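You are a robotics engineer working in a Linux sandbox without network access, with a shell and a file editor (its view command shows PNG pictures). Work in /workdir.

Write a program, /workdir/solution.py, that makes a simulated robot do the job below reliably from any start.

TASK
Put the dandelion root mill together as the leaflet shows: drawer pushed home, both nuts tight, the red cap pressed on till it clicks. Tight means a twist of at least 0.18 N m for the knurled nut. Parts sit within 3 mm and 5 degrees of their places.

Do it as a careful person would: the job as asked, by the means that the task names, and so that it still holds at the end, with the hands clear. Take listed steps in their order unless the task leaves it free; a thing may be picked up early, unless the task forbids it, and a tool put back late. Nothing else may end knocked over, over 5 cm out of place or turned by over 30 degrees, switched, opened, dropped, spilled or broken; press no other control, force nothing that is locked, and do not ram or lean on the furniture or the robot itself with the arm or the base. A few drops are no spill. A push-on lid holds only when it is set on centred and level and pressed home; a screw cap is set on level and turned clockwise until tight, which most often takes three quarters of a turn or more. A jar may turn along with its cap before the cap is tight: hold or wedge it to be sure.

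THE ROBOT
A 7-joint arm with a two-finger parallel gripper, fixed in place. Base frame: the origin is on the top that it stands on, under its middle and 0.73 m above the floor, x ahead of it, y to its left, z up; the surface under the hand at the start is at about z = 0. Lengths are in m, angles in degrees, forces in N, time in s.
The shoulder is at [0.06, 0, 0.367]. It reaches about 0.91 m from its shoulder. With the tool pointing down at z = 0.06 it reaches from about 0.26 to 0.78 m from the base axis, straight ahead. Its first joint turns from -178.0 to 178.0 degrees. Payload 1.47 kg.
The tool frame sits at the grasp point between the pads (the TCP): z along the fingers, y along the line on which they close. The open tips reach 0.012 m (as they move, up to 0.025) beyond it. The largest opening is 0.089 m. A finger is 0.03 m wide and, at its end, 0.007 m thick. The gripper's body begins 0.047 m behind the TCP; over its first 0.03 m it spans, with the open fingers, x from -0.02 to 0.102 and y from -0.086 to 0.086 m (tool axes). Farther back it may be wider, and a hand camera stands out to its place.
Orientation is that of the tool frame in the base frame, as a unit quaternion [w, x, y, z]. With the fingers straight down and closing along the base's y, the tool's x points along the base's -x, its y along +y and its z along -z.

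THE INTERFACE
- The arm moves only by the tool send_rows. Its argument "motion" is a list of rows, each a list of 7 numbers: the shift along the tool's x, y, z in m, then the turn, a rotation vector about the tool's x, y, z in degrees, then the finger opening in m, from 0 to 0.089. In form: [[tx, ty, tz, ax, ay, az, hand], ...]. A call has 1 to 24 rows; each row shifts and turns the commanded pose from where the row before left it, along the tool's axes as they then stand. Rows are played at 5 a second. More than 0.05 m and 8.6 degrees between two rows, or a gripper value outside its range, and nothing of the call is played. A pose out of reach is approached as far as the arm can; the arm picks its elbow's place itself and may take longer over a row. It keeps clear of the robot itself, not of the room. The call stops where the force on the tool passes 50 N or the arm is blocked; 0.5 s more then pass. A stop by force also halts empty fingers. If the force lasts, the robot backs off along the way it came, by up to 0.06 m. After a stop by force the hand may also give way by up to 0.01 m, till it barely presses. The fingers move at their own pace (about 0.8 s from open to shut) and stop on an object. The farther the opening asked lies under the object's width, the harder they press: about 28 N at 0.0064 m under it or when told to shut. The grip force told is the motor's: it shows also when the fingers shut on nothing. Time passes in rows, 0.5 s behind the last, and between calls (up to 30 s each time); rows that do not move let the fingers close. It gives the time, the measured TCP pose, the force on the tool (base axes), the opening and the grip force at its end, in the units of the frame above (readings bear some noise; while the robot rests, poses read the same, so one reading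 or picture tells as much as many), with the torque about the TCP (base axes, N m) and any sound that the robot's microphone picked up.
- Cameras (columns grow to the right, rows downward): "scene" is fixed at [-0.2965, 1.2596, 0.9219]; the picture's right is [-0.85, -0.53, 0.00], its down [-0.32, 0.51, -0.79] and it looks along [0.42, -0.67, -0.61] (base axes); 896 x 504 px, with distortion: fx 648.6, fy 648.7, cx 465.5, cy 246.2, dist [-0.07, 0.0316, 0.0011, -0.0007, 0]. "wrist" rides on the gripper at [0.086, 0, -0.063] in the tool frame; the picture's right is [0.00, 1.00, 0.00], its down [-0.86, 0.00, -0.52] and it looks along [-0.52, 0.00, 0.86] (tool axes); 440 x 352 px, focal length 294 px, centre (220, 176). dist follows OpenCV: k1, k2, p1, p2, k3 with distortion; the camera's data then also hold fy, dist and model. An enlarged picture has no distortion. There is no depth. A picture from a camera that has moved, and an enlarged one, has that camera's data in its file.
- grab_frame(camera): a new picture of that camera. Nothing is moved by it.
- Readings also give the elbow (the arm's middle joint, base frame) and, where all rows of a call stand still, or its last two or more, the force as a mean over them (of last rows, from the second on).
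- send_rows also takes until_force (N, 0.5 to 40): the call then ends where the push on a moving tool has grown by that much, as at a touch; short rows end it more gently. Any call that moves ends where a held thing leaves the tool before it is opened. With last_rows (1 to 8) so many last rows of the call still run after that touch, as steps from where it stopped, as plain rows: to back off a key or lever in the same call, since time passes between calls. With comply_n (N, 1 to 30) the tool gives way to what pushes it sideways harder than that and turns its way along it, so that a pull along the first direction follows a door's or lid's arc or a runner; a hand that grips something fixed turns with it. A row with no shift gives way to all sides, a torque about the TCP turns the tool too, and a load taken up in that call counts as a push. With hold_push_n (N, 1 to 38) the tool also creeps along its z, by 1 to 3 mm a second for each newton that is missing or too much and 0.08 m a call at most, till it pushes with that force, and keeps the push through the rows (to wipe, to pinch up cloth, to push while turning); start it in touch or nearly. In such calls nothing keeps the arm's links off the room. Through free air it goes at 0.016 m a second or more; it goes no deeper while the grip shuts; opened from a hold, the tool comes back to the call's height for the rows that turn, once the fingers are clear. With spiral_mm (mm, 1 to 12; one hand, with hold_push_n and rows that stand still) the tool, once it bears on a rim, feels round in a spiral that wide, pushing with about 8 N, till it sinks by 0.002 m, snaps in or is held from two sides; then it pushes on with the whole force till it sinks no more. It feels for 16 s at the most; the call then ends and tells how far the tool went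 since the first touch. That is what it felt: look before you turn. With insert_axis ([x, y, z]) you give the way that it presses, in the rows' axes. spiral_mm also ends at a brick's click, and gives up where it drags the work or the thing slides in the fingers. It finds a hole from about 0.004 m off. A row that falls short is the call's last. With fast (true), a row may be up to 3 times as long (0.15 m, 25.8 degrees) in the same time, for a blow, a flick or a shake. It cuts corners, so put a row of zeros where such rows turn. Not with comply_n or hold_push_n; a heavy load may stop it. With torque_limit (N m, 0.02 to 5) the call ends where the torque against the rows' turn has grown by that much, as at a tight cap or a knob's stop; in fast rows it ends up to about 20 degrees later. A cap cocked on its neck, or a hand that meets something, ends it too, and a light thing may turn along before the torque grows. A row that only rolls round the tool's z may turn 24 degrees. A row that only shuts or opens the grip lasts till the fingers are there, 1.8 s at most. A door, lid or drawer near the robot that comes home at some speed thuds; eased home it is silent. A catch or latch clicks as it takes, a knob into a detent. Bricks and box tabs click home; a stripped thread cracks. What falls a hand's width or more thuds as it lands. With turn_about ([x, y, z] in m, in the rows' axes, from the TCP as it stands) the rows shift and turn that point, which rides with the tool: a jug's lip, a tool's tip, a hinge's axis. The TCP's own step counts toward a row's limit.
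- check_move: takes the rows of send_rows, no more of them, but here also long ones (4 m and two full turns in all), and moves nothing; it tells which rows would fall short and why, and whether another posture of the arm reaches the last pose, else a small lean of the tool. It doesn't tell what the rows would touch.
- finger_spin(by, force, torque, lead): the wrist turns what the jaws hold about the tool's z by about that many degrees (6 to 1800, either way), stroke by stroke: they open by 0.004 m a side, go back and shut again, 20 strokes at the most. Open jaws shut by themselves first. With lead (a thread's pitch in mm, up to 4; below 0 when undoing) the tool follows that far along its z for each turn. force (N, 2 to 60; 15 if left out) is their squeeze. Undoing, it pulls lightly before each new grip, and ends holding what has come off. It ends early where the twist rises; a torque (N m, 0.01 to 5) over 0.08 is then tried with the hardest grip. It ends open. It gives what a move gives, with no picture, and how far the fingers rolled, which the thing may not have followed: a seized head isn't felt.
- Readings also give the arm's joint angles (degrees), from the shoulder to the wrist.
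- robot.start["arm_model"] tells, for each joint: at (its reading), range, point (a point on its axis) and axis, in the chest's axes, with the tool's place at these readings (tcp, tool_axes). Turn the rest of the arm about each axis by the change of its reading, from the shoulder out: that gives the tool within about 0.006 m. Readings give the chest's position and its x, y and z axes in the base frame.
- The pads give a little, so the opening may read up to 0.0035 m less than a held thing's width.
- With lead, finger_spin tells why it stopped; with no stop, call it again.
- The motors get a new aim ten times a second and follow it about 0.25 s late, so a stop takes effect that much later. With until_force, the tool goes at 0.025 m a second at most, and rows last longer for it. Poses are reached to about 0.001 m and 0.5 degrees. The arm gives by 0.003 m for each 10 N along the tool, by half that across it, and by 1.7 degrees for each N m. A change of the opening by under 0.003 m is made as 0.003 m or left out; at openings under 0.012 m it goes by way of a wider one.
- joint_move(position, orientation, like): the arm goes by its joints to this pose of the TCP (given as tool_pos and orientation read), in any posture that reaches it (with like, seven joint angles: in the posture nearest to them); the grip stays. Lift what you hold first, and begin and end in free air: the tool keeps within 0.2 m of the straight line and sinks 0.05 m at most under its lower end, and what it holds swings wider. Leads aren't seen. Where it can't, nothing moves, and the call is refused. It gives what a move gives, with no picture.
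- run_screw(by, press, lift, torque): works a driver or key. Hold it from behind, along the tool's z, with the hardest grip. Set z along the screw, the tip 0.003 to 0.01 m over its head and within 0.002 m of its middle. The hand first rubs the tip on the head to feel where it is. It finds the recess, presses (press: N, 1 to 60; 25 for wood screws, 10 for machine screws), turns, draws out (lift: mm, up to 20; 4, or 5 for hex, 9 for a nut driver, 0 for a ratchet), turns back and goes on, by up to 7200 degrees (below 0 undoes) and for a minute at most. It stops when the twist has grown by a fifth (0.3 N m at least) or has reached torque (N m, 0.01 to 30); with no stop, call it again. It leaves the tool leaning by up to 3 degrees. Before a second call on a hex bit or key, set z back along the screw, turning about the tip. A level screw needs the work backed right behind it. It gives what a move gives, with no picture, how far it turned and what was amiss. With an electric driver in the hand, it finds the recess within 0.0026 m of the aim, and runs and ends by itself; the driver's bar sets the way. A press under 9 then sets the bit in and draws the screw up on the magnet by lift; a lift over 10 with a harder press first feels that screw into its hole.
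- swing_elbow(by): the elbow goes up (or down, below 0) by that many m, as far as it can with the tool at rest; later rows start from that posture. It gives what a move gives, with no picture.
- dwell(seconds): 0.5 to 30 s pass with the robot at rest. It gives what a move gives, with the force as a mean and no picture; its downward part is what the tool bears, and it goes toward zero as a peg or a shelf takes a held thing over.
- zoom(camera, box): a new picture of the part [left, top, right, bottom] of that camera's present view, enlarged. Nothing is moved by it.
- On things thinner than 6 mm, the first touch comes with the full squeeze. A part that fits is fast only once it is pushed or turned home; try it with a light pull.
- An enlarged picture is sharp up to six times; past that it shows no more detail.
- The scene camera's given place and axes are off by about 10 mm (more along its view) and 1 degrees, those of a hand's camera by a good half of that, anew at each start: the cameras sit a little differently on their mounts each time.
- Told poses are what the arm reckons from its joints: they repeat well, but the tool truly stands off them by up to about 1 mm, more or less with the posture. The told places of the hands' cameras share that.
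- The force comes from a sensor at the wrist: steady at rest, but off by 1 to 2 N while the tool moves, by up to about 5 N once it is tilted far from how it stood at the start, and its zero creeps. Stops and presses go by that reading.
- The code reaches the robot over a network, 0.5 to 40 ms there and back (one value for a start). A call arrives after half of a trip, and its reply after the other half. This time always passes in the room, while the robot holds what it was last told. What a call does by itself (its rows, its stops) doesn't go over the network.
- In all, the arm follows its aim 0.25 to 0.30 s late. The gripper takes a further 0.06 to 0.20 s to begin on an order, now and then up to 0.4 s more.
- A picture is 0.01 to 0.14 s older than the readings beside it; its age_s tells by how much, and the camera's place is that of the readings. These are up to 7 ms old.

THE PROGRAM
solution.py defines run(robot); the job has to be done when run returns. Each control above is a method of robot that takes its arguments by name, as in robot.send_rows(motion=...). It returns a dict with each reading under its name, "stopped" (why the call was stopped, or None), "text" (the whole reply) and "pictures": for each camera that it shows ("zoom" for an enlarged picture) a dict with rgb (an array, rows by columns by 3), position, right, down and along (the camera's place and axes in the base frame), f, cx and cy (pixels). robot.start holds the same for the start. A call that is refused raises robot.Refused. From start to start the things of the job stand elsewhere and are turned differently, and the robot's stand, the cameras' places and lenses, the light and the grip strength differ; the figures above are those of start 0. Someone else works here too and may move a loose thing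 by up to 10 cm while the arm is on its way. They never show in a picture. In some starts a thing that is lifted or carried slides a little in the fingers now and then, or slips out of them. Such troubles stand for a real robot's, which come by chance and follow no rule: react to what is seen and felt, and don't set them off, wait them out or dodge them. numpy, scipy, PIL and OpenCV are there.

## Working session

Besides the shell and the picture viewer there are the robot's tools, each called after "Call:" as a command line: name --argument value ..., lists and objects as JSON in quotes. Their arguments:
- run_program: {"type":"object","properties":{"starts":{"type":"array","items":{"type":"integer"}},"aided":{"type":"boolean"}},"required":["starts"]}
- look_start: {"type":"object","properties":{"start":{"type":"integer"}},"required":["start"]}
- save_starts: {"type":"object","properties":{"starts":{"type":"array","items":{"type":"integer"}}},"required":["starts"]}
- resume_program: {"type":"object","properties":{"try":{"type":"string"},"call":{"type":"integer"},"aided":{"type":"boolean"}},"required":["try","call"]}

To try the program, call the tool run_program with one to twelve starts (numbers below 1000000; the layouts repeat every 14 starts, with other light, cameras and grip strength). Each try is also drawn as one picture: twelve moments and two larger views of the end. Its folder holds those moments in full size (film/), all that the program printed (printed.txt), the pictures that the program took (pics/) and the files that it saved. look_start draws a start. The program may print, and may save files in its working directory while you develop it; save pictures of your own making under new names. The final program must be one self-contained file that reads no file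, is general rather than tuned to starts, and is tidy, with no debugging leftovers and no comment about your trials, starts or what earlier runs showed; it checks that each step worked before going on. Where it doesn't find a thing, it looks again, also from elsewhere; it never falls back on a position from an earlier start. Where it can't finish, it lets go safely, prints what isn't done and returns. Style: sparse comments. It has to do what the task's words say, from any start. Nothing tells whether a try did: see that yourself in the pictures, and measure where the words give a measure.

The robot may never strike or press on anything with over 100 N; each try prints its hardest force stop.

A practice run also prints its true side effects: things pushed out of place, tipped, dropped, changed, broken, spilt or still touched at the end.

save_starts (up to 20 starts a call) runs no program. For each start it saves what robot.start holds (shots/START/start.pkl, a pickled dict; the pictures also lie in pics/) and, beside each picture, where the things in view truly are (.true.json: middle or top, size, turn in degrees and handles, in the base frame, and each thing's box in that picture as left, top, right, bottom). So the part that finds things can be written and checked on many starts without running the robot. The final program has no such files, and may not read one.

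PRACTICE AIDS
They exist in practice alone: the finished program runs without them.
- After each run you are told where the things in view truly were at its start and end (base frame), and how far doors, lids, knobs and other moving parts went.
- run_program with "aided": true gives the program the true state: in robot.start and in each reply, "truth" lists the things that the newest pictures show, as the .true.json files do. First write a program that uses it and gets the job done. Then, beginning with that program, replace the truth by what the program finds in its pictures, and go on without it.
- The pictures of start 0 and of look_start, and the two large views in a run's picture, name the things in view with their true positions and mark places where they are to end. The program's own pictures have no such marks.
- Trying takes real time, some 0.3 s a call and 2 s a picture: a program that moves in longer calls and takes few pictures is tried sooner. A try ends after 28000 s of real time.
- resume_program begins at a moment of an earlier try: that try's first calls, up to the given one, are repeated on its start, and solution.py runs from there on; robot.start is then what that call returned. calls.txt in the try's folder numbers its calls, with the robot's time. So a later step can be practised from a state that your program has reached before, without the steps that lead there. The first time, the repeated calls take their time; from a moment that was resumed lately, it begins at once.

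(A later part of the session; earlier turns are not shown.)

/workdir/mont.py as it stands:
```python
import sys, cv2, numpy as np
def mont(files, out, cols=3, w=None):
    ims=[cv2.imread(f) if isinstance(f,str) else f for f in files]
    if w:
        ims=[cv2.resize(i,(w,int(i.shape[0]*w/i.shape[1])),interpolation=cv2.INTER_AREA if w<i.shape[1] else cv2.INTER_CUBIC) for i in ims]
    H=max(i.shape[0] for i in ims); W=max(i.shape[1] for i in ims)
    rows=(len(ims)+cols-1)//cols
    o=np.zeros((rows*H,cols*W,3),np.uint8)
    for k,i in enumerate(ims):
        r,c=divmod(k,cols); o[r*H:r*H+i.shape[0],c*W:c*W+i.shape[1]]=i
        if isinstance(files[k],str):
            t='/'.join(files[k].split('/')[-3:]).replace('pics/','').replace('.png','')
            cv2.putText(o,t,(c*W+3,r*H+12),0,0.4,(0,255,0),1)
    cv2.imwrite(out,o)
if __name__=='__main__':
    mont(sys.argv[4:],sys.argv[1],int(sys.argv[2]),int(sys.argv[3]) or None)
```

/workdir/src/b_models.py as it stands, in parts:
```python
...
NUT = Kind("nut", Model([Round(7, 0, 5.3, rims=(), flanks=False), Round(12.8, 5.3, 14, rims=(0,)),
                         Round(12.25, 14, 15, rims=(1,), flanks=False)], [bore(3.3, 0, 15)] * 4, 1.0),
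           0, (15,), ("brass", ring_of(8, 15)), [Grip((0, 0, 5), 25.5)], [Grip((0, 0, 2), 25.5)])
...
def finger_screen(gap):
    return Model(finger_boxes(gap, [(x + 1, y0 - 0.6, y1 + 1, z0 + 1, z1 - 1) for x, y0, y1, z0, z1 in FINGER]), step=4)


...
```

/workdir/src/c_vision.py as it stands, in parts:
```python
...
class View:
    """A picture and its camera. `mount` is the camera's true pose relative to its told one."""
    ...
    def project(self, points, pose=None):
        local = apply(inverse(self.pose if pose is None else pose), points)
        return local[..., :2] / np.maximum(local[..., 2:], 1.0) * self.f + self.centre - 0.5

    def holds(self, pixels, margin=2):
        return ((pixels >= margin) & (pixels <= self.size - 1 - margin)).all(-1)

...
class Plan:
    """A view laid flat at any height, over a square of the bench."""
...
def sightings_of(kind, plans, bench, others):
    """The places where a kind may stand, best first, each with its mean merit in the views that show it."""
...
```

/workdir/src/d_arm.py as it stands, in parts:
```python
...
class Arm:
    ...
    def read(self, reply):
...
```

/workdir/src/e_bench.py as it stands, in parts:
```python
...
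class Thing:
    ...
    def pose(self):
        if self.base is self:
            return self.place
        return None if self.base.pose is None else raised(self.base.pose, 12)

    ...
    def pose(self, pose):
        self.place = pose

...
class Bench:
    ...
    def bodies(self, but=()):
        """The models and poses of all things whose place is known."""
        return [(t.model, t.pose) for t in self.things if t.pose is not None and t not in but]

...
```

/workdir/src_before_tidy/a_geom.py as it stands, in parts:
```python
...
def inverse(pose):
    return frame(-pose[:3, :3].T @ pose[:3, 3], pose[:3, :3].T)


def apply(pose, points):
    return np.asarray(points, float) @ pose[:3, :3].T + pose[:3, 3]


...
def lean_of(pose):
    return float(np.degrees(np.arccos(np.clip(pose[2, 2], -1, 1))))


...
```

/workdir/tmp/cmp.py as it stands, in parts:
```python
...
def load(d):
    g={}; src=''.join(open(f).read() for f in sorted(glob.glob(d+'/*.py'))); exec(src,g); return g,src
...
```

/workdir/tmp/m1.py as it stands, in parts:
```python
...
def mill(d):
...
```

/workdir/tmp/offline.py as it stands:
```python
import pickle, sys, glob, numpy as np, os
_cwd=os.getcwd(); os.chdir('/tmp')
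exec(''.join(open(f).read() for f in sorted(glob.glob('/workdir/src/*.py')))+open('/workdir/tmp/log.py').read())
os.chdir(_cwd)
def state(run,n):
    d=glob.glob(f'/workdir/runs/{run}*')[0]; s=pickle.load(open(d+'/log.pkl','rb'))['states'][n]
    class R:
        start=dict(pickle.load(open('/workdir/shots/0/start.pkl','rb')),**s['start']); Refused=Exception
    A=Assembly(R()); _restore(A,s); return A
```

Call:
run_program --starts '[82,83,84,85,86,87,88,89,90,91,92,93]'

```text
start 82: the program ran to its end; ended at 1014 s after 420 calls; force stops 0; side effects: none; picture: runs/043_start82/film.png
truly, at the start (base frame, m): grounds drawer middle [0.07, 0.446, 0.024], turned -109.0 degrees; ring burr middle [0.499, 0.216, 0.011], turned 161.0 degrees; burr spindle middle [0.451, 0.399, 0.073], turned 2.0 degrees; mill hopper middle [0.195, 0.409, 0.023], turned -12.0 degrees; bearing bridge middle [0.62, 0.213, 0.01], turned -36.0 degrees; spacer collar middle [0.329, 0.157, 0.008], turned 59.0 degrees; mill crank middle [0.559, 0.374, 0.017], turned 130.0 degrees; knurled nut middle [0.713, 0.344, 0.008], turned 156.0 degrees; knurled nut middle [0.343, 0.213, 0.008], turned 17.0 degrees; spindle cap middle [0.046, 0.286, 0.009], turned 92.0 degrees; spindle holder middle [0.451, 0.399, 0.01], turned 2.0 degrees; flower sign middle [-0.125, 0.415, 0.038], turned 0.0 degrees
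truly, at the end (base frame, m): grounds drawer middle [0.32, 0.353, 0.034], turned 0.0 degrees; ring burr middle [0.32, 0.372, 0.085], turned -180.0 degrees; burr spindle middle [0.32, 0.372, 0.127], turned 91.0 degrees; mill hopper middle [0.32, 0.373, 0.105], turned 56.0 degrees; bearing bridge middle [0.319, 0.372, 0.138], turned 0.0 degrees; spacer collar middle [0.32, 0.372, 0.156], turned 87.0 degrees; mill crank middle [0.36, 0.373, 0.179], turned 1.0 degrees; knurled nut middle [0.367, 0.372, 0.143], turned 133.0 degrees; knurled nut middle [0.273, 0.372, 0.144], turned 95.0 degrees; spindle cap middle [0.32, 0.372, 0.188], turned 44.0 degrees; spindle holder middle [0.451, 0.399, 0.01], turned 2.0 degrees; mill leaflet middle [0.635, 0.583, 0.133], turned 3.0 degrees
the drawer in its slot: the arm didn't get where it was sent (stopped in row 5: the held thing left the tool; the commanded pose is now the measured one)
the ring burr: the arm didn't get where it was sent (stopped in row 4: the held thing left the tool; the commanded pose is now the measured one)
the hopper: the hopper wasn't gripped
The mill is put together.

start 83: the program ran to its end; ended at 1105 s after 535 calls; force stops 0; side effects: none; picture: runs/043_start83/film.png
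truly, at the start (base frame, m): grounds drawer middle [0.202, 0.278, 0.024], turned 10.0 degrees; ring burr middle [0.515, 0.22, 0.011], turned -55.0 degrees; burr spindle middle [0.585, 0.355, 0.073], turned 6.0 degrees; mill hopper middle [0.105, 0.403, 0.023], turned 147.0 degrees; bearing bridge middle [0.794, 0.266, 0.01], turned -93.0 degrees; spacer collar middle [0.491, 0.122, 0.008], turned 95.0 degrees; mill crank middle [0.748, 0.401, 0.017], turned 139.0 degrees; knurled nut middle [0.647, 0.278, 0.008], turned -13.0 degrees; knurled nut middle [0.314, 0.219, 0.008], turned -118.0 degrees; spindle cap middle [0.053, 0.259, 0.009], turned -56.0 degrees; flower sign middle [-0.025, 0.415, 0.038], turned 0.0 degrees; lettuce sign middle [-0.025, 0.359, 0.038], turned 0.0 degrees; leaf sign middle [-0.085, 0.415, 0.038], turned 0.0 degrees; root sign middle [-0.085, 0.359, 0.038], turned 0.0 degrees; sign holder middle [-0.055, 0.387, 0.01], turned 0.0 degrees
truly, at the end (base frame, m): grounds drawer middle [0.42, 0.353, 0.034], turned 0.0 degrees; burr spindle middle [0.42, 0.372, 0.127], turned 90.0 degrees; mill hopper middle [0.42, 0.373, 0.105], turned 99.0 degrees; bearing bridge middle [0.419, 0.373, 0.138], turned 180.0 degrees; spacer collar middle [0.419, 0.373, 0.156], turned 122.0 degrees; mill crank middle [0.46, 0.373, 0.179], turned 0.0 degrees; knurled nut middle [0.467, 0.372, 0.143], turned -30.0 degrees; knurled nut middle [0.373, 0.372, 0.144], turned -56.0 degrees; spindle cap middle [0.069, 0.216, 0.009], turned -44.0 degrees; lettuce sign middle [-0.025, 0.359, 0.038], turned 0.0 degrees; flower sign middle [-0.025, 0.415, 0.038], turned 0.0 degrees; root sign middle [-0.085, 0.359, 0.038], turned 0.0 degrees; leaf sign middle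 [-0.085, 0.415, 0.038], turned 0.0 degrees; sign holder middle [-0.055, 0.387, 0.01], turned 0.0 degrees
the cap: the arm didn't get where it was sent (stopped in row 6: the held thing left the tool; the commanded pose is now the measured one)
the cap: the cap can't be reached
the cap: the arm didn't get where it was sent (out of reach)
the cap: the cap can't be reached
the cap: the cap can't be reached
the cap: the arm didn't get where it was sent (out of reach)
the cap: the cap can't be reached
the cap: the cap can't be reached
the cap: the cap can't be reached
the cap: the cap can't be reached
Not done: the cap; the cap pressed on; the crank in line with the bridge

start 84: the program ran to its end; ended at 965 s after 432 calls; force stops 0; side effects: none; picture: runs/043_start84/film.png
truly, at the start (base frame, m): grounds drawer middle [0.231, 0.592, 0.024], turned 56.0 degrees; ring burr middle [0.293, 0.183, 0.011], turned 175.0 degrees; burr spindle middle [0.494, 0.381, 0.073], turned -105.0 degrees; mill hopper middle [0.486, 0.571, 0.023], turned -77.0 degrees; bearing bridge middle [0.397, 0.141, 0.01], turned -107.0 degrees; spacer collar middle [0.268, 0.701, 0.008], turned -103.0 degrees; mill crank middle [0.192, 0.334, 0.017], turned 146.0 degrees; knurled nut middle [0.203, 0.099, 0.008], turned -96.0 degrees; knurled nut middle [0.289, 0.113, 0.008], turned 96.0 degrees; spindle cap middle [0.357, 0.721, 0.009], turned 24.0 degrees; mill leaflet middle [0.55, 0.075, 0.133], turned -89.0 degrees; spindle holder middle [0.494, 0.381, 0.01], turned -105.0 degrees
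truly, at the end (base frame, m): grounds drawer middle [0.353, 0.43, 0.034], turned -90.0 degrees; ring burr middle [0.372, 0.43, 0.085], turned -150.0 degrees; burr spindle middle [0.372, 0.43, 0.127], turned -90.0 degrees; mill hopper middle [0.371, 0.43, 0.105], turned -64.0 degrees; bearing bridge middle [0.372, 0.431, 0.138], turned -90.0 degrees; spacer collar middle [0.372, 0.43, 0.156], turned -119.0 degrees; mill crank middle [0.373, 0.39, 0.179], turned -90.0 degrees; knurled nut middle [0.372, 0.383, 0.144], turned -68.0 degrees; knurled nut middle [0.372, 0.477, 0.144], turned 117.0 degrees; spindle cap middle [0.373, 0.43, 0.188], turned 89.0 degrees; spindle holder middle [0.494, 0.38, 0.01], turned -105.0 degrees; mill leaflet middle [0.55, 0.075, 0.133], turned -89.0 degrees
the cap: the cap wasn't gripped
The mill is put together.

start 85: the program ran to its end; ended at 868 s after 340 calls; force stops 0; side effects: none; picture: runs/043_start85/film.png
truly, at the start (base frame, m): grounds drawer middle [0.369, 0.299, 0.024], turned -109.0 degrees; ring burr middle [0.697, -0.23, 0.011], turned 21.0 degrees; burr spindle middle [0.628, 0.07, 0.073], turned -40.0 degrees; mill hopper middle [0.337, 0.011, 0.023], turned -75.0 degrees; bearing bridge middle [0.711, -0.062, 0.01], turned -50.0 degrees; spacer collar middle [0.467, 0.17, 0.008], turned 42.0 degrees; mill crank middle [0.526, -0.263, 0.017], turned -32.0 degrees; knurled nut middle [0.38, -0.057, 0.008], turned -6.0 degrees; knurled nut middle [0.604, -0.358, 0.008], turned 124.0 degrees; spindle cap middle [0.423, -0.097, 0.009], turned 25.0 degrees
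truly, at the end (base frame, m): grounds drawer middle [0.511, -0.012, 0.034], turned -45.0 degrees; ring burr middle [0.525, 0.001, 0.085], turned 15.0 degrees; burr spindle middle [0.524, 0.002, 0.127], turned -135.0 degrees; mill hopper middle [0.524, 0.001, 0.105], turned -76.0 degrees; bearing bridge middle [0.524, 0.002, 0.138], turned -45.0 degrees; spacer collar middle [0.524, 0.001, 0.156], turned 24.0 degrees; mill crank middle [0.552, -0.027, 0.179], turned -45.0 degrees; knurled nut middle [0.558, -0.032, 0.143], turned -23.0 degrees; knurled nut middle [0.491, 0.035, 0.144], turned 163.0 degrees; spindle cap middle [0.524, 0.002, 0.188], turned 44.0 degrees; spindle holder middle [0.628, 0.069, 0.01], turned -40.0 degrees; mill leaflet middle [0.891, -0.054, 0.133], turned -45.0 degrees
The mill is put together.

start 86: the program ran to its end; ended at 894 s after 364 calls; force stops 0; side effects: none; picture: runs/043_start86/film.png
truly, at the start (base frame, m): grounds drawer middle [0.312, 0.133, 0.024], turned 157.0 degrees; ring burr middle [0.772, 0.16, 0.011], turned -78.0 degrees; burr spindle middle [0.538, 0.352, 0.073], turned 7.0 degrees; mill hopper middle [0.16, 0.406, 0.023], turned 25.0 degrees; bearing bridge middle [0.531, 0.239, 0.01], turned 28.0 degrees; spacer collar middle [0.008, 0.283, 0.008], turned -77.0 degrees; mill crank middle [0.654, 0.368, 0.017], turned 119.0 degrees; knurled nut middle [0.692, 0.239, 0.008], turned -32.0 degrees; knurled nut middle [0.466, 0.101, 0.008], turned -10.0 degrees; spindle cap middle [0.088, 0.31, 0.009], turned 91.0 degrees; spindle holder middle [0.538, 0.352, 0.01], turned 7.0 degrees
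truly, at the end (base frame, m): grounds drawer middle [0.37, 0.353, 0.034], turned 0.0 degrees; ring burr middle [0.37, 0.372, 0.085], turned -60.0 degrees; burr spindle middle [0.37, 0.372, 0.127], turned 90.0 degrees; mill hopper middle [0.369, 0.372, 0.105], turned -1.0 degrees; bearing bridge middle [0.369, 0.372, 0.138], turned 0.0 degrees; spacer collar middle [0.369, 0.371, 0.156], turned -140.0 degrees; mill crank middle [0.41, 0.371, 0.179], turned 0.0 degrees; knurled nut middle [0.323, 0.372, 0.144], turned -2.0 degrees; knurled nut middle [0.417, 0.372, 0.144], turned 15.0 degrees; spindle cap middle [0.37, 0.371, 0.188], turned 49.0 degrees; spindle holder middle [0.538, 0.352, 0.01], turned 7.0 degrees; mill leaflet middle [0.686, 0.56, 0.133], turned 1.0 degrees
The mill is put together.

start 87: the program ran to its end; ended at 890 s after 373 calls; force stops 0; side effects: none; picture: runs/043_start87/film.png
truly, at the start (base frame, m): grounds drawer middle [0.25, 0.336, 0.024], turned 127.0 degrees; ring burr middle [0.571, 0.224, 0.011], turned -25.0 degrees; burr spindle middle [0.598, 0.385, 0.073], turned 1.0 degrees; mill hopper middle [0.303, 0.204, 0.023], turned -88.0 degrees; bearing bridge middle [0.578, 0.119, 0.01], turned 152.0 degrees; spacer collar middle [0.217, 0.495, 0.008], turned 68.0 degrees; mill crank middle [0.317, 0.493, 0.017], turned 175.0 degrees; knurled nut middle [0.38, 0.205, 0.008], turned 122.0 degrees; knurled nut middle [0.481, 0.207, 0.008], turned 30.0 degrees; spindle cap middle [0.136, 0.363, 0.009], turned -124.0 degrees; lettuce sign middle [-0.025, 0.359, 0.038], turned 0.0 degrees; flower sign middle [-0.025, 0.415, 0.038], turned 0.0 degrees; root sign middle [-0.085, 0.359, 0.038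], turned 0.0 degrees; leaf sign middle [-0.085, 0.415, 0.038], turned 0.0 degrees; sign holder middle [-0.055, 0.387, 0.01], turned 0.0 degrees; lettuce heart middle [-0.02, 0.242, 0.014], turned 84.0 degrees
truly, at the end (base frame, m): grounds drawer middle [0.421, 0.353, 0.034], turned 0.0 degrees; ring burr middle [0.42, 0.372, 0.085], turned 0.0 degrees; burr spindle middle [0.42, 0.372, 0.127], turned 90.0 degrees; mill hopper middle [0.421, 0.373, 0.105], turned -80.0 degrees; bearing bridge middle [0.419, 0.372, 0.138], turned 179.0 degrees; spacer collar middle [0.419, 0.372, 0.156], turned 24.0 degrees; mill crank middle [0.46, 0.372, 0.179], turned 0.0 degrees; knurled nut middle [0.467, 0.372, 0.143], turned 99.0 degrees; knurled nut middle [0.373, 0.372, 0.144], turned 61.0 degrees; spindle cap middle [0.42, 0.372, 0.188], turned -148.0 degrees; spindle holder middle [0.597, 0.385, 0.01], turned 1.0 degrees; mill leaflet middle [0.757, 0.564, 0.133], turned 6.0 degrees
The mill is put together.

start 88: the program ran to its end; ended at 924 s after 429 calls; force stops 0; side effects: none; picture: runs/043_start88/film.png
truly, at the start (base frame, m): grounds drawer middle [0.354, 0.533, 0.024], turned 5.0 degrees; ring burr middle [0.637, 0.113, 0.011], turned 99.0 degrees; burr spindle middle [0.551, 0.416, 0.073], turned -5.0 degrees; mill hopper middle [0.225, 0.424, 0.023], turned 166.0 degrees; bearing bridge middle [0.54, 0.207, 0.01], turned -153.0 degrees; spacer collar middle [0.296, 0.159, 0.008], turned -76.0 degrees; mill crank middle [0.657, 0.357, 0.017], turned -55.0 degrees; knurled nut middle [0.444, 0.233, 0.008], turned 124.0 degrees; knurled nut middle [0.763, 0.243, 0.008], turned -100.0 degrees; spindle cap middle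 [0.422, 0.188, 0.009], turned -32.0 degrees; spindle holder middle [0.551, 0.416, 0.01], turned -5.0 degrees
truly, at the end (base frame, m): grounds drawer middle [0.421, 0.353, 0.034], turned 0.0 degrees; ring burr middle [0.42, 0.372, 0.085], turned 120.0 degrees; burr spindle middle [0.42, 0.372, 0.127], turned 0.0 degrees; mill hopper middle [0.421, 0.374, 0.105], turned 136.0 degrees; bearing bridge middle [0.419, 0.371, 0.138], turned 180.0 degrees; spacer collar middle [0.419, 0.372, 0.156], turned -63.0 degrees; mill crank middle [0.46, 0.371, 0.179], turned 0.0 degrees; knurled nut middle [0.373, 0.372, 0.143], turned 122.0 degrees; knurled nut middle [0.467, 0.372, 0.143], turned -86.0 degrees; spindle cap middle [0.42, 0.372, 0.188], turned -19.0 degrees; spindle holder middle [0.551, 0.416, 0.01], turned -5.0 degrees; mill leaflet middle [0.707, 0.579, 0.133], turned 5.0 degrees
The mill is put together.

start 89: the program ran to its end; ended at 992 s after 438 calls; force stops 0; side effects: none; picture: runs/043_start89/film.png
truly, at the start (base frame, m): grounds drawer middle [0.344, -0.14, 0.024], turned -20.0 degrees; ring burr middle [0.707, -0.331, 0.011], turned 6.0 degrees; burr spindle middle [0.73, -0.197, 0.073], turned -53.0 degrees; mill hopper middle [0.487, 0.059, 0.023], turned 35.0 degrees; bearing bridge middle [0.608, -0.325, 0.01], turned 33.0 degrees; spacer collar middle [0.336, 0.081, 0.008], turned 151.0 degrees; mill crank middle [0.534, -0.216, 0.017], turned -58.0 degrees; knurled nut middle [0.459, -0.091, 0.008], turned 116.0 degrees; knurled nut middle [0.488, -0.257, 0.008], turned 131.0 degrees; spindle cap middle [0.552, 0.156, 0.009], turned 58.0 degrees; lettuce sign middle [0.271, 0.236, 0.038], turned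 -45.0 degrees; flower sign middle [0.311, 0.276, 0.038], turned -45.0 degrees; root sign middle [0.229, 0.279, 0.038], turned -45.0 degrees; leaf sign middle [0.269, 0.318, 0.038], turned -45.0 degrees; lettuce heart middle [0.192, 0.15, 0.014], turned 39.0 degrees; sign holder middle [0.27, 0.277, 0.01], turned -45.0 degrees
truly, at the end (base frame, m): grounds drawer middle [0.582, -0.083, 0.034], turned -45.0 degrees; ring burr middle [0.595, -0.07, 0.085], turned 15.0 degrees; burr spindle middle [0.595, -0.069, 0.127], turned -45.0 degrees; mill hopper middle [0.596, -0.069, 0.105], turned 12.0 degrees; bearing bridge middle [0.595, -0.069, 0.138], turned -46.0 degrees; spacer collar middle [0.595, -0.069, 0.156], turned 135.0 degrees; mill crank middle [0.624, -0.097, 0.179], turned -45.0 degrees; knurled nut middle [0.562, -0.036, 0.144], turned 121.0 degrees; knurled nut middle [0.629, -0.102, 0.143], turned 121.0 degrees; spindle cap middle [0.595, -0.069, 0.188], turned 27.0 degrees; spindle holder middle [0.729, -0.197, 0.01], turned -53.0 degrees; mill leaflet middle [0.89, -0.078, 0.133], turned -41.0 degrees
the left nut: the arm didn't get where it was sent (stopped in row 9: the held thing left the tool; the commanded pose is now the measured one)
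The mill is put together.

start 90: the program ran to its end; ended at 929 s after 395 calls; force stops 0; side effects: none; picture: runs/043_start90/film.png
truly, at the start (base frame, m): grounds drawer middle [0.246, -0.108, 0.024], turned 11.0 degrees; ring burr middle [0.177, -0.567, 0.011], turned -63.0 degrees; burr spindle middle [0.377, -0.531, 0.073], turned -108.0 degrees; mill hopper middle [0.192, -0.406, 0.023], turned -84.0 degrees; bearing bridge middle [0.369, -0.634, 0.01], turned 162.0 degrees; spacer collar middle [0.506, -0.272, 0.008], turned 11.0 degrees; mill crank middle [0.111, -0.696, 0.017], turned -175.0 degrees; knurled nut middle [0.46, -0.613, 0.008], turned 178.0 degrees; knurled nut middle [0.257, -0.607, 0.008], turned 51.0 degrees; spindle cap middle [0.343, -0.22, 0.009], turned 84.0 degrees; spindle holder middle [0.377, -0.531, 0.01], turned -108.0 degrees
truly, at the end (base frame, m): grounds drawer middle [0.353, -0.371, 0.034], turned -90.0 degrees; ring burr middle [0.372, -0.37, 0.085], turned -29.0 degrees; burr spindle middle [0.372, -0.37, 0.127], turned 180.0 degrees; mill hopper middle [0.371, -0.371, 0.105], turned -57.0 degrees; bearing bridge middle [0.372, -0.37, 0.138], turned 89.0 degrees; spacer collar middle [0.372, -0.37, 0.156], turned -1.0 degrees; mill crank middle [0.372, -0.41, 0.179], turned -90.0 degrees; knurled nut middle [0.372, -0.323, 0.144], turned -112.0 degrees; knurled nut middle [0.372, -0.417, 0.143], turned -162.0 degrees; spindle cap middle [0.372, -0.37, 0.188], turned 65.0 degrees; spindle holder middle [0.378, -0.53, 0.01], turned -108.0 degrees; mill leaflet middle [0.592, -0.638, 0.133], turned -92.0 degrees
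the drawer in its slot: the drawer wasn't gripped
The mill is put together.

start 91: the program ran to its end; ended at 1258 s after 613 calls; force stops 0; side effects: none; picture: runs/043_start91/film.png
truly, at the start (base frame, m): grounds drawer middle [0.062, 0.287, 0.024], turned -170.0 degrees; ring burr middle [0.349, 0.207, 0.011], turned 81.0 degrees; burr spindle middle [0.469, 0.366, 0.073], turned 0.0 degrees; mill hopper middle [0.149, 0.503, 0.023], turned -126.0 degrees; bearing bridge middle [0.456, 0.253, 0.01], turned -70.0 degrees; spacer collar middle [0.208, 0.276, 0.008], turned -87.0 degrees; mill crank middle [0.574, 0.273, 0.017], turned 108.0 degrees; knurled nut middle [0.342, 0.554, 0.008], turned -20.0 degrees; knurled nut middle [0.337, 0.138, 0.008], turned 110.0 degrees; spindle cap middle [0.271, 0.485, 0.009], turned 126.0 degrees
truly, at the end (base frame, m): grounds drawer middle [0.32, 0.353, 0.034], turned 0.0 degrees; ring burr middle [0.32, 0.372, 0.085], turned 59.0 degrees; burr spindle middle [0.32, 0.373, 0.127], turned 89.0 degrees; mill hopper middle [0.32, 0.371, 0.105], turned -141.0 degrees; bearing bridge middle [0.319, 0.373, 0.138], turned -180.0 degrees; spacer collar middle [0.32, 0.373, 0.156], turned -26.0 degrees; mill crank middle [0.36, 0.372, 0.178], turned -1.0 degrees; knurled nut middle [0.273, 0.372, 0.144], turned 111.0 degrees; knurled nut middle [0.367, 0.372, 0.143], turned 47.0 degrees; spindle cap middle [0.32, 0.373, 0.188], turned 111.0 degrees; spindle holder middle [0.469, 0.365, 0.01], turned 0.0 degrees; mill leaflet middle [0.61, 0.591, 0.133], turned 0.0 degrees
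the left nut: the arm didn't get where it was sent (stopped in row 6: the held thing left the tool; the commanded pose is now the measured one)
the left nut: the arm didn't get where it was sent (out of reach)
the left nut: the arm didn't get where it was sent (out of reach)
the left nut: the arm didn't get where it was sent (stopped in row 6: the held thing left the tool; the commanded pose is now the measured one)
the crank: the arm didn't get where it was sent (stopped in row 4: the held thing left the tool; the commanded pose is now the measured one)
The mill is put together.

start 92: the program ran to its end; ended at 966 s after 394 calls; force stops 0; side effects: none; picture: runs/043_start92/film.png
truly, at the start (base frame, m): grounds drawer middle [0.26, 0.197, 0.024], turned 49.0 degrees; ring burr middle [0.708, 0.286, 0.011], turned 110.0 degrees; burr spindle middle [0.592, 0.387, 0.073], turned -8.0 degrees; mill hopper middle [0.155, 0.322, 0.023], turned 87.0 degrees; bearing bridge middle [0.516, 0.122, 0.01], turned 40.0 degrees; spacer collar middle [0.2, 0.452, 0.008], turned 154.0 degrees; mill crank middle [0.733, 0.38, 0.017], turned -151.0 degrees; knurled nut middle [0.429, 0.177, 0.008], turned 67.0 degrees; knurled nut middle [0.645, 0.254, 0.008], turned 45.0 degrees; spindle cap middle [0.29, 0.41, 0.009], turned -101.0 degrees; spindle holder middle [0.592, 0.387, 0.01], turned -8.0 degrees; mill leaflet middle [0.718, 0.572, 0.133], turned 4.0 degrees
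truly, at the end (base frame, m): grounds drawer middle [0.42, 0.353, 0.034], turned 0.0 degrees; ring burr middle [0.42, 0.372, 0.085], turned 120.0 degrees; burr spindle middle [0.42, 0.372, 0.127], turned 90.0 degrees; mill hopper middle [0.42, 0.371, 0.105], turned 66.0 degrees; bearing bridge middle [0.419, 0.372, 0.138], turned -1.0 degrees; spacer collar middle [0.42, 0.372, 0.156], turned 126.0 degrees; mill crank middle [0.46, 0.372, 0.179], turned 0.0 degrees; knurled nut middle [0.373, 0.372, 0.144], turned -146.0 degrees; knurled nut middle [0.467, 0.372, 0.144], turned 40.0 degrees; spindle cap middle [0.42, 0.372, 0.188], turned 155.0 degrees; spindle holder middle [0.592, 0.386, 0.01], turned -8.0 degrees; mill leaflet middle [0.718, 0.572, 0.133], turned 4.0 degrees
the left nut: the nut wasn't gripped
The mill is put together.

start 93: the program ran to its end; ended at 950 s after 373 calls; force stops 0; side effects: none; picture: runs/043_start93/film.png
truly, at the start (base frame, m): grounds drawer middle [0.226, 0.147, 0.024], turned -5.0 degrees; ring burr middle [0.44, 0.084, 0.011], turned -134.0 degrees; burr spindle middle [0.506, 0.32, 0.073], turned 14.0 degrees; mill hopper middle [0.207, 0.459, 0.023], turned 161.0 degrees; bearing bridge middle [0.616, 0.196, 0.01], turned 156.0 degrees; spacer collar middle [0.206, 0.278, 0.008], turned 143.0 degrees; mill crank middle [0.656, 0.393, 0.017], turned 9.0 degrees; knurled nut middle [0.507, 0.408, 0.008], turned -74.0 degrees; knurled nut middle [0.755, 0.27, 0.008], turned 158.0 degrees; spindle cap middle [0.054, 0.464, 0.009], turned -179.0 degrees; flower sign middle [-0.075, 0.365, 0.038], turned 0.0 degrees; lettuce sign middle [-0.075, 0.309, 0.038], turned 0.0 degrees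; leaf sign middle [-0.135, 0.365, 0.038], turned 0.0 degrees; root sign middle [-0.135, 0.309, 0.038], turned 0.0 degrees; sign holder middle [-0.105, 0.337, 0.01], turned 0.0 degrees
truly, at the end (base frame, m): grounds drawer middle [0.37, 0.303, 0.034], turned 0.0 degrees; ring burr middle [0.37, 0.322, 0.085], turned -120.0 degrees; burr spindle middle [0.37, 0.322, 0.127], turned 90.0 degrees; mill hopper middle [0.37, 0.323, 0.105], turned 139.0 degrees; bearing bridge middle [0.369, 0.322, 0.138], turned 180.0 degrees; spacer collar middle [0.37, 0.322, 0.156], turned 121.0 degrees; mill crank middle [0.41, 0.323, 0.179], turned 0.0 degrees; knurled nut middle [0.417, 0.322, 0.143], turned -98.0 degrees; knurled nut middle [0.323, 0.322, 0.144], turned -139.0 degrees; spindle cap middle [0.37, 0.322, 0.188], turned 135.0 degrees; spindle holder middle [0.506, 0.32, 0.01], turned 14.0 degrees; mill leaflet middle [0.645, 0.544, 0.133], turned 1.0 degrees
The mill is put together.
```

```bash
cd /workdir; grep -c NOTFREE runs/043_*/log.txt; grep -h NOTFREE runs/043_*/log.txt | head -30; sed -n '/== the cap/,$p' runs/043_start83/log.txt | cut -c1-220 | head -70
```

```text
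runs/043_start82/log.txt:0
runs/043_start83/log.txt:0
runs/043_start84/log.txt:0
runs/043_start85/log.txt:1
runs/043_start86/log.txt:0
runs/043_start87/log.txt:0
runs/043_start88/log.txt:1
runs/043_start89/log.txt:1
runs/043_start90/log.txt:0
runs/043_start91/log.txt:1
runs/043_start92/log.txt:0
runs/043_start93/log.txt:0
1 NOTFREE 18 travel look_at
111 NOTFREE 36 travel look_at
1 NOTFREE 12 straighten locate_mill
1 NOTFREE 14 straighten locate_mill
338 == the cap (t=855 real=1051)
339 elbow send_rows [44.2 -9.5 54.9 169.9 26.2 17.4 -3.3]
340 elbow send_rows [35.8 -0.7 55.4 115.2 0.5 65.2 13.8]
345 inspect True pic 345 share 1.00 [0.2 -2.3 -0.9] [0 0 0] 
349 grip [-0.7 0 27.6] gap 17.7 q [-2.7 19.]
351 send_r17 m=[-294.1 -48.7 107.3] F=[-0.2 0.1 -0.2] Tz=0.03 g=9.2 stopped in row 6: the held thing left the tool; the commanded pose is now the measured one
351 TROUBLE the arm didn't get where it was sent (stopped in row 6: the held thing left the tool; the commanded pose is now the measured one)
351 recover
352 == the cap (t=881 real=1068)
352 find
388 elbow send_rows [134.9 2. -72.4 117.8 30.3 64. -101.9]
390 elbow send_rows [134.9 1.8 -72.4 117.9 30.2 63.9 -101.9]
395 elbow send_rows [138.2 -0.1 -64.3 114.8 -0.3 65.5 -76.]
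417 found ('cap', 90, '[-356.1 -164. 0.6] yaw 47.6 lean 0.0')
417 shift cap
417 TROUBLE the cap can't be reached
417 recover
418 == the cap (t=958 real=1152)
418 find
442 TROUBLE the arm didn't get where it was sent (out of reach)
442 recover
443 == the cap (t=984 real=1172)
443 find
444 elbow send_rows [105.3 -65. -53.7 171.2 -24.3 62.8 -78.2]
446 elbow send_rows [105.3 -65. -53.5 171.2 -24.3 62.8 -78.1]
450 found ('cap', 90, '[-357.3 -151.9 0.6] yaw -44.5 lean 0.0')
450 shift cap
450 TROUBLE the cap can't be reached
450 recover
452 elbow send_rows [146.4 -0.5 -62.5 115.2 -0.6 65.2 -81.]
453 == the cap (t=999 real=1184)
453 find
460 found ('cap', 0, '[-351.3 -157.9 0.7] yaw -3.0 lean 0.0')
460 shift cap
465 inspect True pic 465 share 0.91 [-4.7 -6.5 0] [0 0 48.9] FALL 90
465 TROUBLE the cap can't be reached
465 recover
466 == the cap (t=1018 real=1198)
466 find
489 TROUBLE the arm didn't get where it was sent (out of reach)
489 recover
490 == the cap (t=1042 real=1215)
490 find
491 elbow send_rows [104.6 -65. -52.7 171.3 -23.6 62.8 -78.4]
493 elbow send_rows [104.7 -65. -52.5 171.3 -23.6 62.8 -78.3]
497 found ('cap', 90, '[-356.3 -151.7 0.6] yaw -46.5 lean 0.0')
497 shift cap
497 TROUBLE the cap can't be reached
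497 recover
499 elbow send_rows [144.3 -0.9 -60.3 115.4 -1.1 65. -80.8]
500 == the cap (t=1056 real=1226)
500 find
507 found ('cap', 0, '[-351.4 -158. 0.7] yaw 0.6 lean 0.0')
507 shift cap
512 inspect True pic 512 share 0.89 [-5.1 -5.6 -0.1] [0 0 45.6] FALL 90
512 TROUBLE the cap can't be reached
512 recover
513 == the cap (t=1075 real=1241)
513 find
520 found ('cap', 90, '[-347.1 -150.8 0.6] yaw -120.2 lean 0.0')
520 shift cap
520 TROUBLE the cap can't be reached
520 recover
521 == the cap (t=1086 real=1250)
521 find
528 found ('cap', 90, '[-348.7 -148.6 0.6] yaw -96.4 lean 0.0')
528 shift cap
533 inspect True pic 533 share 0.88 [15.9 -6. 0] [0 0 142.3] FALL 90
533 TROUBLE the cap can't be reached
533 recover
```

```bash
cd /workdir; sed -n '/== the left nut/,/== the left nut run/p' runs/043_start91/log.txt | cut -c1-250 | head -70
```

```text
191 == the left nut (t=356 real=532)
191 shift nut
195 inspect True pic 195 share 0.96 [-0.4 0.3 -0.4] [0 0 0] 
199 grip [5.9 0 29.7] gap 25.6 q [11.5 -51.9]
200 put_aside
201 send_r12 m=[-51.4 138.8 88.3] F=[-0.9 0.8 -0.1] Tz=0.03 g=16.0 stopped in row 6: the held thing left the tool; the commanded pose is now the measured one
201 TROUBLE the arm didn't get where it was sent (stopped in row 6: the held thing left the tool; the commanded pose is now the measured one)
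201 recover
202 == the left nut (t=375 real=545)
202 find
210 found ('nut', 180, '[31.2 189.3 0.5] yaw -2.7 lean 0.0')
214 inspect True pic 214 share 0.82 [-0.9 0 0] [0 0 0] FALL 180
218 grip [0.5 0 30] gap 26.0 q [13.1 -69.7]
219 stand_up
223 send_r12 m=[278.9 -225.5 51.6] F=[1.5 1.7 -3.6] Tz=-0.2 g=25.6 
224 dwell m=[278.4 -225.8 51.1] F=[0.9 1.6 -3.5] Tz=-0.22 g=25.6 
225 send_r5 until=4 m=[278.9 -225.7 31.7] F=[1.3 1.7 -3.5] Tz=-0.21 g=25.6 
226 send_r10 until=3 m=[278.7 -225.9 25.2] F=[1. 1.8 -2.9] Tz=-0.23 g=25.6 F!
227 send_r1 m=[278.7 -226. 25.1] F=[1.2 1.9 -3.3] Tz=-0.22 g=34.8 
228 send_r3 m=[256.3 -233. 35.3] F=[1.1 1.7 -3.3] Tz=-0.21 g=34.8 
229 dwell m=[256.5 -232.7 35.2] F=[1. 1.7 -3.] Tz=-0.22 g=34.8 
231 find
323 elbow send_rows [173.2 -8.4 -49.7 121.4 -25.8 81.7 136.3]
323 send_r8 m=[-386.2 -6. 335.3] F=[-0.7 0.7 -1.] Tz=-0.07 g=0.0 out of reach, approached as far as the arm can: row 3 (row 3: the arm would meet the robot's body; short by 0.011 m and 1.0 degrees)
323 TROUBLE the arm didn't get where it was sent (out of reach)
323 recover
325 elbow send_rows [161.5 -0.8 -52.2 115.4 -0.8 64.9 113.8]
326 == the left nut (t=543 real=746)
326 find
328 TROUBLE the arm didn't get where it was sent (out of reach)
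328 recover
331 == the left nut (t=555 real=754)
331 find
359 found ('nut', 90, '[287.6 -217.6 0.5] yaw 16.7 lean 0.0')
363 inspect True pic 363 share 0.87 [0 -1.3 0] [0 0 -1.1] FALL 90
367 grip [-18. 0 30.1] gap 25.2 q [14.9 12.3]
368 stand_up
371 send_r12 m=[289.2 -222.9 52.4] F=[1. 1.6 -3.8] Tz=-0.22 g=24.8 
373 dwell m=[289. -222.9 52.1] F=[0.8 1.8 -3.4] Tz=-0.24 g=24.8 
374 send_r5 until=4 m=[289. -222.5 33.2] F=[1.3 1.8 -3.7] Tz=-0.23 g=24.8 
375 send_r10 until=3 m=[289.4 -222.2 27.7] F=[0.8 1.8 -2.9] Tz=-0.25 g=24.8 F!
376 send_r1 m=[289.4 -222.2 27.7] F=[0.9 1.7 -3.3] Tz=-0.22 g=34.4 
377 send_r3 m=[267. -228.3 38.2] F=[1.1 1.8 -3.3] Tz=-0.24 g=34.4 
378 dwell m=[267.1 -228.5 37.9] F=[1.1 1.8 -3.4] Tz=-0.24 g=34.4 
381 find
389 found ('nut', 0, '[297.7 -220.6 0.5] yaw 8.0 lean 0.0')
393 inspect True pic 393 share 0.92 [0 0.1 -0.1] [0 0 0] 
397 grip [0.4 0 29.9] gap 25.6 q [16.5 21.2]
399 send_r18 m=[219.5 -128.7 93.4] F=[-0.6 0.6 -0.3] Tz=-0.01 g=18.0 stopped in row 6: the held thing left the tool; the commanded pose is now the measured one
399 TROUBLE the arm didn't get where it was sent (stopped in row 6: the held thing left the tool; the commanded pose is now the measured one)
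399 recover
400 == the left nut (t=654 real=852)
400 find
407 found ('nut', 0, '[265.4 -182.5 0.8] yaw 10.8 lean 0.0')
412 inspect True pic 412 share 0.95 [0.1 0 -0.3] [0 0 0] 
416 grip [0.4 0 29.8] gap 26.0 q [20.6 -47.8]
420 hold True pic 420 share 0.99 [0.7 0.4 29.8] turn [0 0.1 0] gap 26.0 q [41.1 3.1]
424 send_r16 until=4 m=[-47.2 -0.5 179.7] F=[-1.2 0.3 -0.3] Tz=-0.01 g=26.0 F!
426 send_r13 until=8 m=[-48.4 -0.6 172.2] F=[-1.4 0.4 -0.1] Tz=0.01 g=26.0 F!
427 dwell m=[-48.4 -0.6 172.2] F=[-3.6 1.2 0.2] Tz=-0.02 g=26.0 
428 send_r1 m=[-48.4 -0.6 172.2] F=[-3.3 1.2 0.3] Tz=-0.02 g=26.0 
428 lowered [-47.6 -0.2 142.4] yaw -15.0 lean 0.2
429 finger by=720.0 m=[-47.7 1.1 170.4] F=[-0.5 0.2 -0.2] Tz=-0.01 g=39.2 fingers rolled: 720.0 | strokes: 6
431 nut pic 431 share 0.94 3.9
431 == the left nut run down (t=744 real=931)
```

View /workdir/runs/043_start83/film.png

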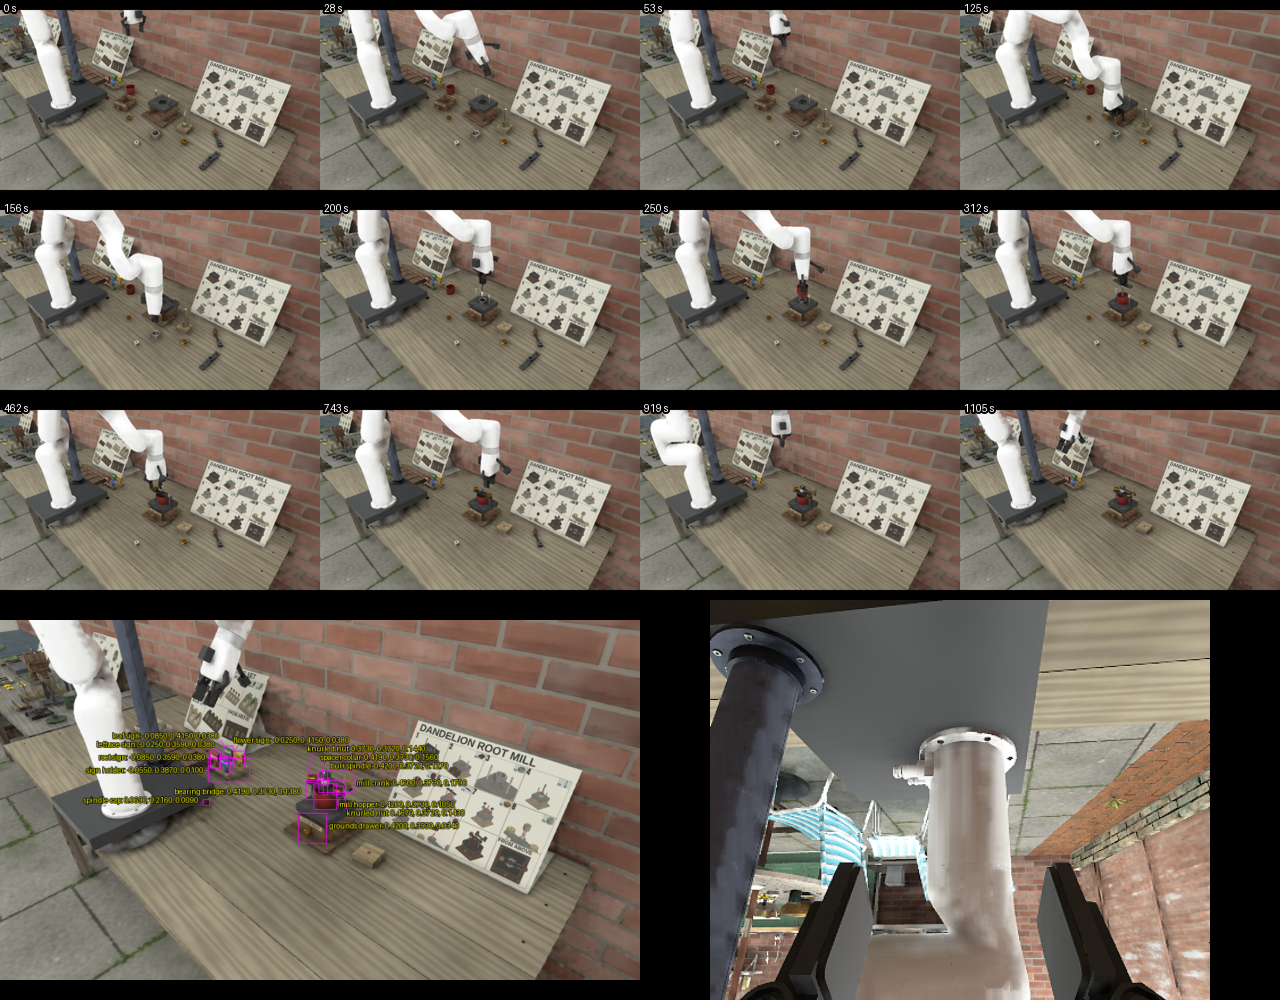

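```bash
cd /workdir; cat > tmp/t.py <<'EOF'
exec(open('/workdir/tmp/offline.py').read())
from mont import mont
d=pickle.load(open('/workdir/runs/043_start91/log.pkl','rb'))
A=state('043_start91',326)
nut=A.nuts[0]; print(nut.near, A.mill.pose[:3,3])
ims=[]
tp=apply(A.mill.pose,(292,-217,12))
for e in d['extra']:
    if 231<e['n']<262 or 331<e['n']<362:
        v=View(e['pic'],A.mount,[(finger_screen(round(e['gap'])),e['tool'])])
        p=v.project(tp); pl=Plan(v,v.eye,420)
        others=A.fixtures+A.bodies([nut])
        r=[(round(lean_of(k.rest)),round(s[0],2),apply(inverse(A.mill.pose),s[1][:3,3])[:2].round()) for k in (NUT,*NUT.falls) for s in sightings_of(k,[pl],A.colour,others)[:1]]
        print(e['n'],p.round(),r)
        if v.holds(p,30):
            x,y=p.astype(int); im=np.asarray(e['pic']['rgb'])[max(0,y-50):y+50,max(0,x-50):x+50,::-1]
            ims.append(cv2.resize(im,(300,300),interpolation=cv2.INTER_CUBIC))
cv2.imwrite('/workdir/tmp/o.png',np.hstack(ims))
EOF
./py tmp/t.py
```

```text
[620.3 151.7   0. ] [320.3 371.7  -0.5]
238 [420. 371.] [(39, 0.37, array([ 294., -210.])), (90, 0.47, array([ 288., -218.]))]
245 [359. 589.] []
252 [654. 369.] [(90, 0.47, array([ 287., -218.]))]
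259 [212. 248.] [(0, 0.44, array([ 298., -219.])), (39, 0.3, array([ 293., -212.])), (90, 0.52, array([ 288., -218.]))]
338 [445. 360.] [(39, 0.31, array([ 303., -221.])), (90, 0.47, array([ 288., -218.])), (180, 0.31, array([ 296., -217.]))]
345 [672. 427.] [(39, 0.36, array([ 290., -216.])), (90, 0.72, array([ 288., -219.])), (180, 0.35, array([ 298., -220.]))]
352 [442. 125.] [(0, 0.33, array([ 297., -219.])), (39, 0.37, array([ 302., -218.])), (90, 0.59, array([ 288., -218.])), (180, 0.33, array([ 298., -221.]))]
359 [330. 560.] [(39, 0.41, array([ 293., -217.])), (90, 0.33, array([ 297., -210.])), (180, 0.31, array([ 303., -216.]))]
```

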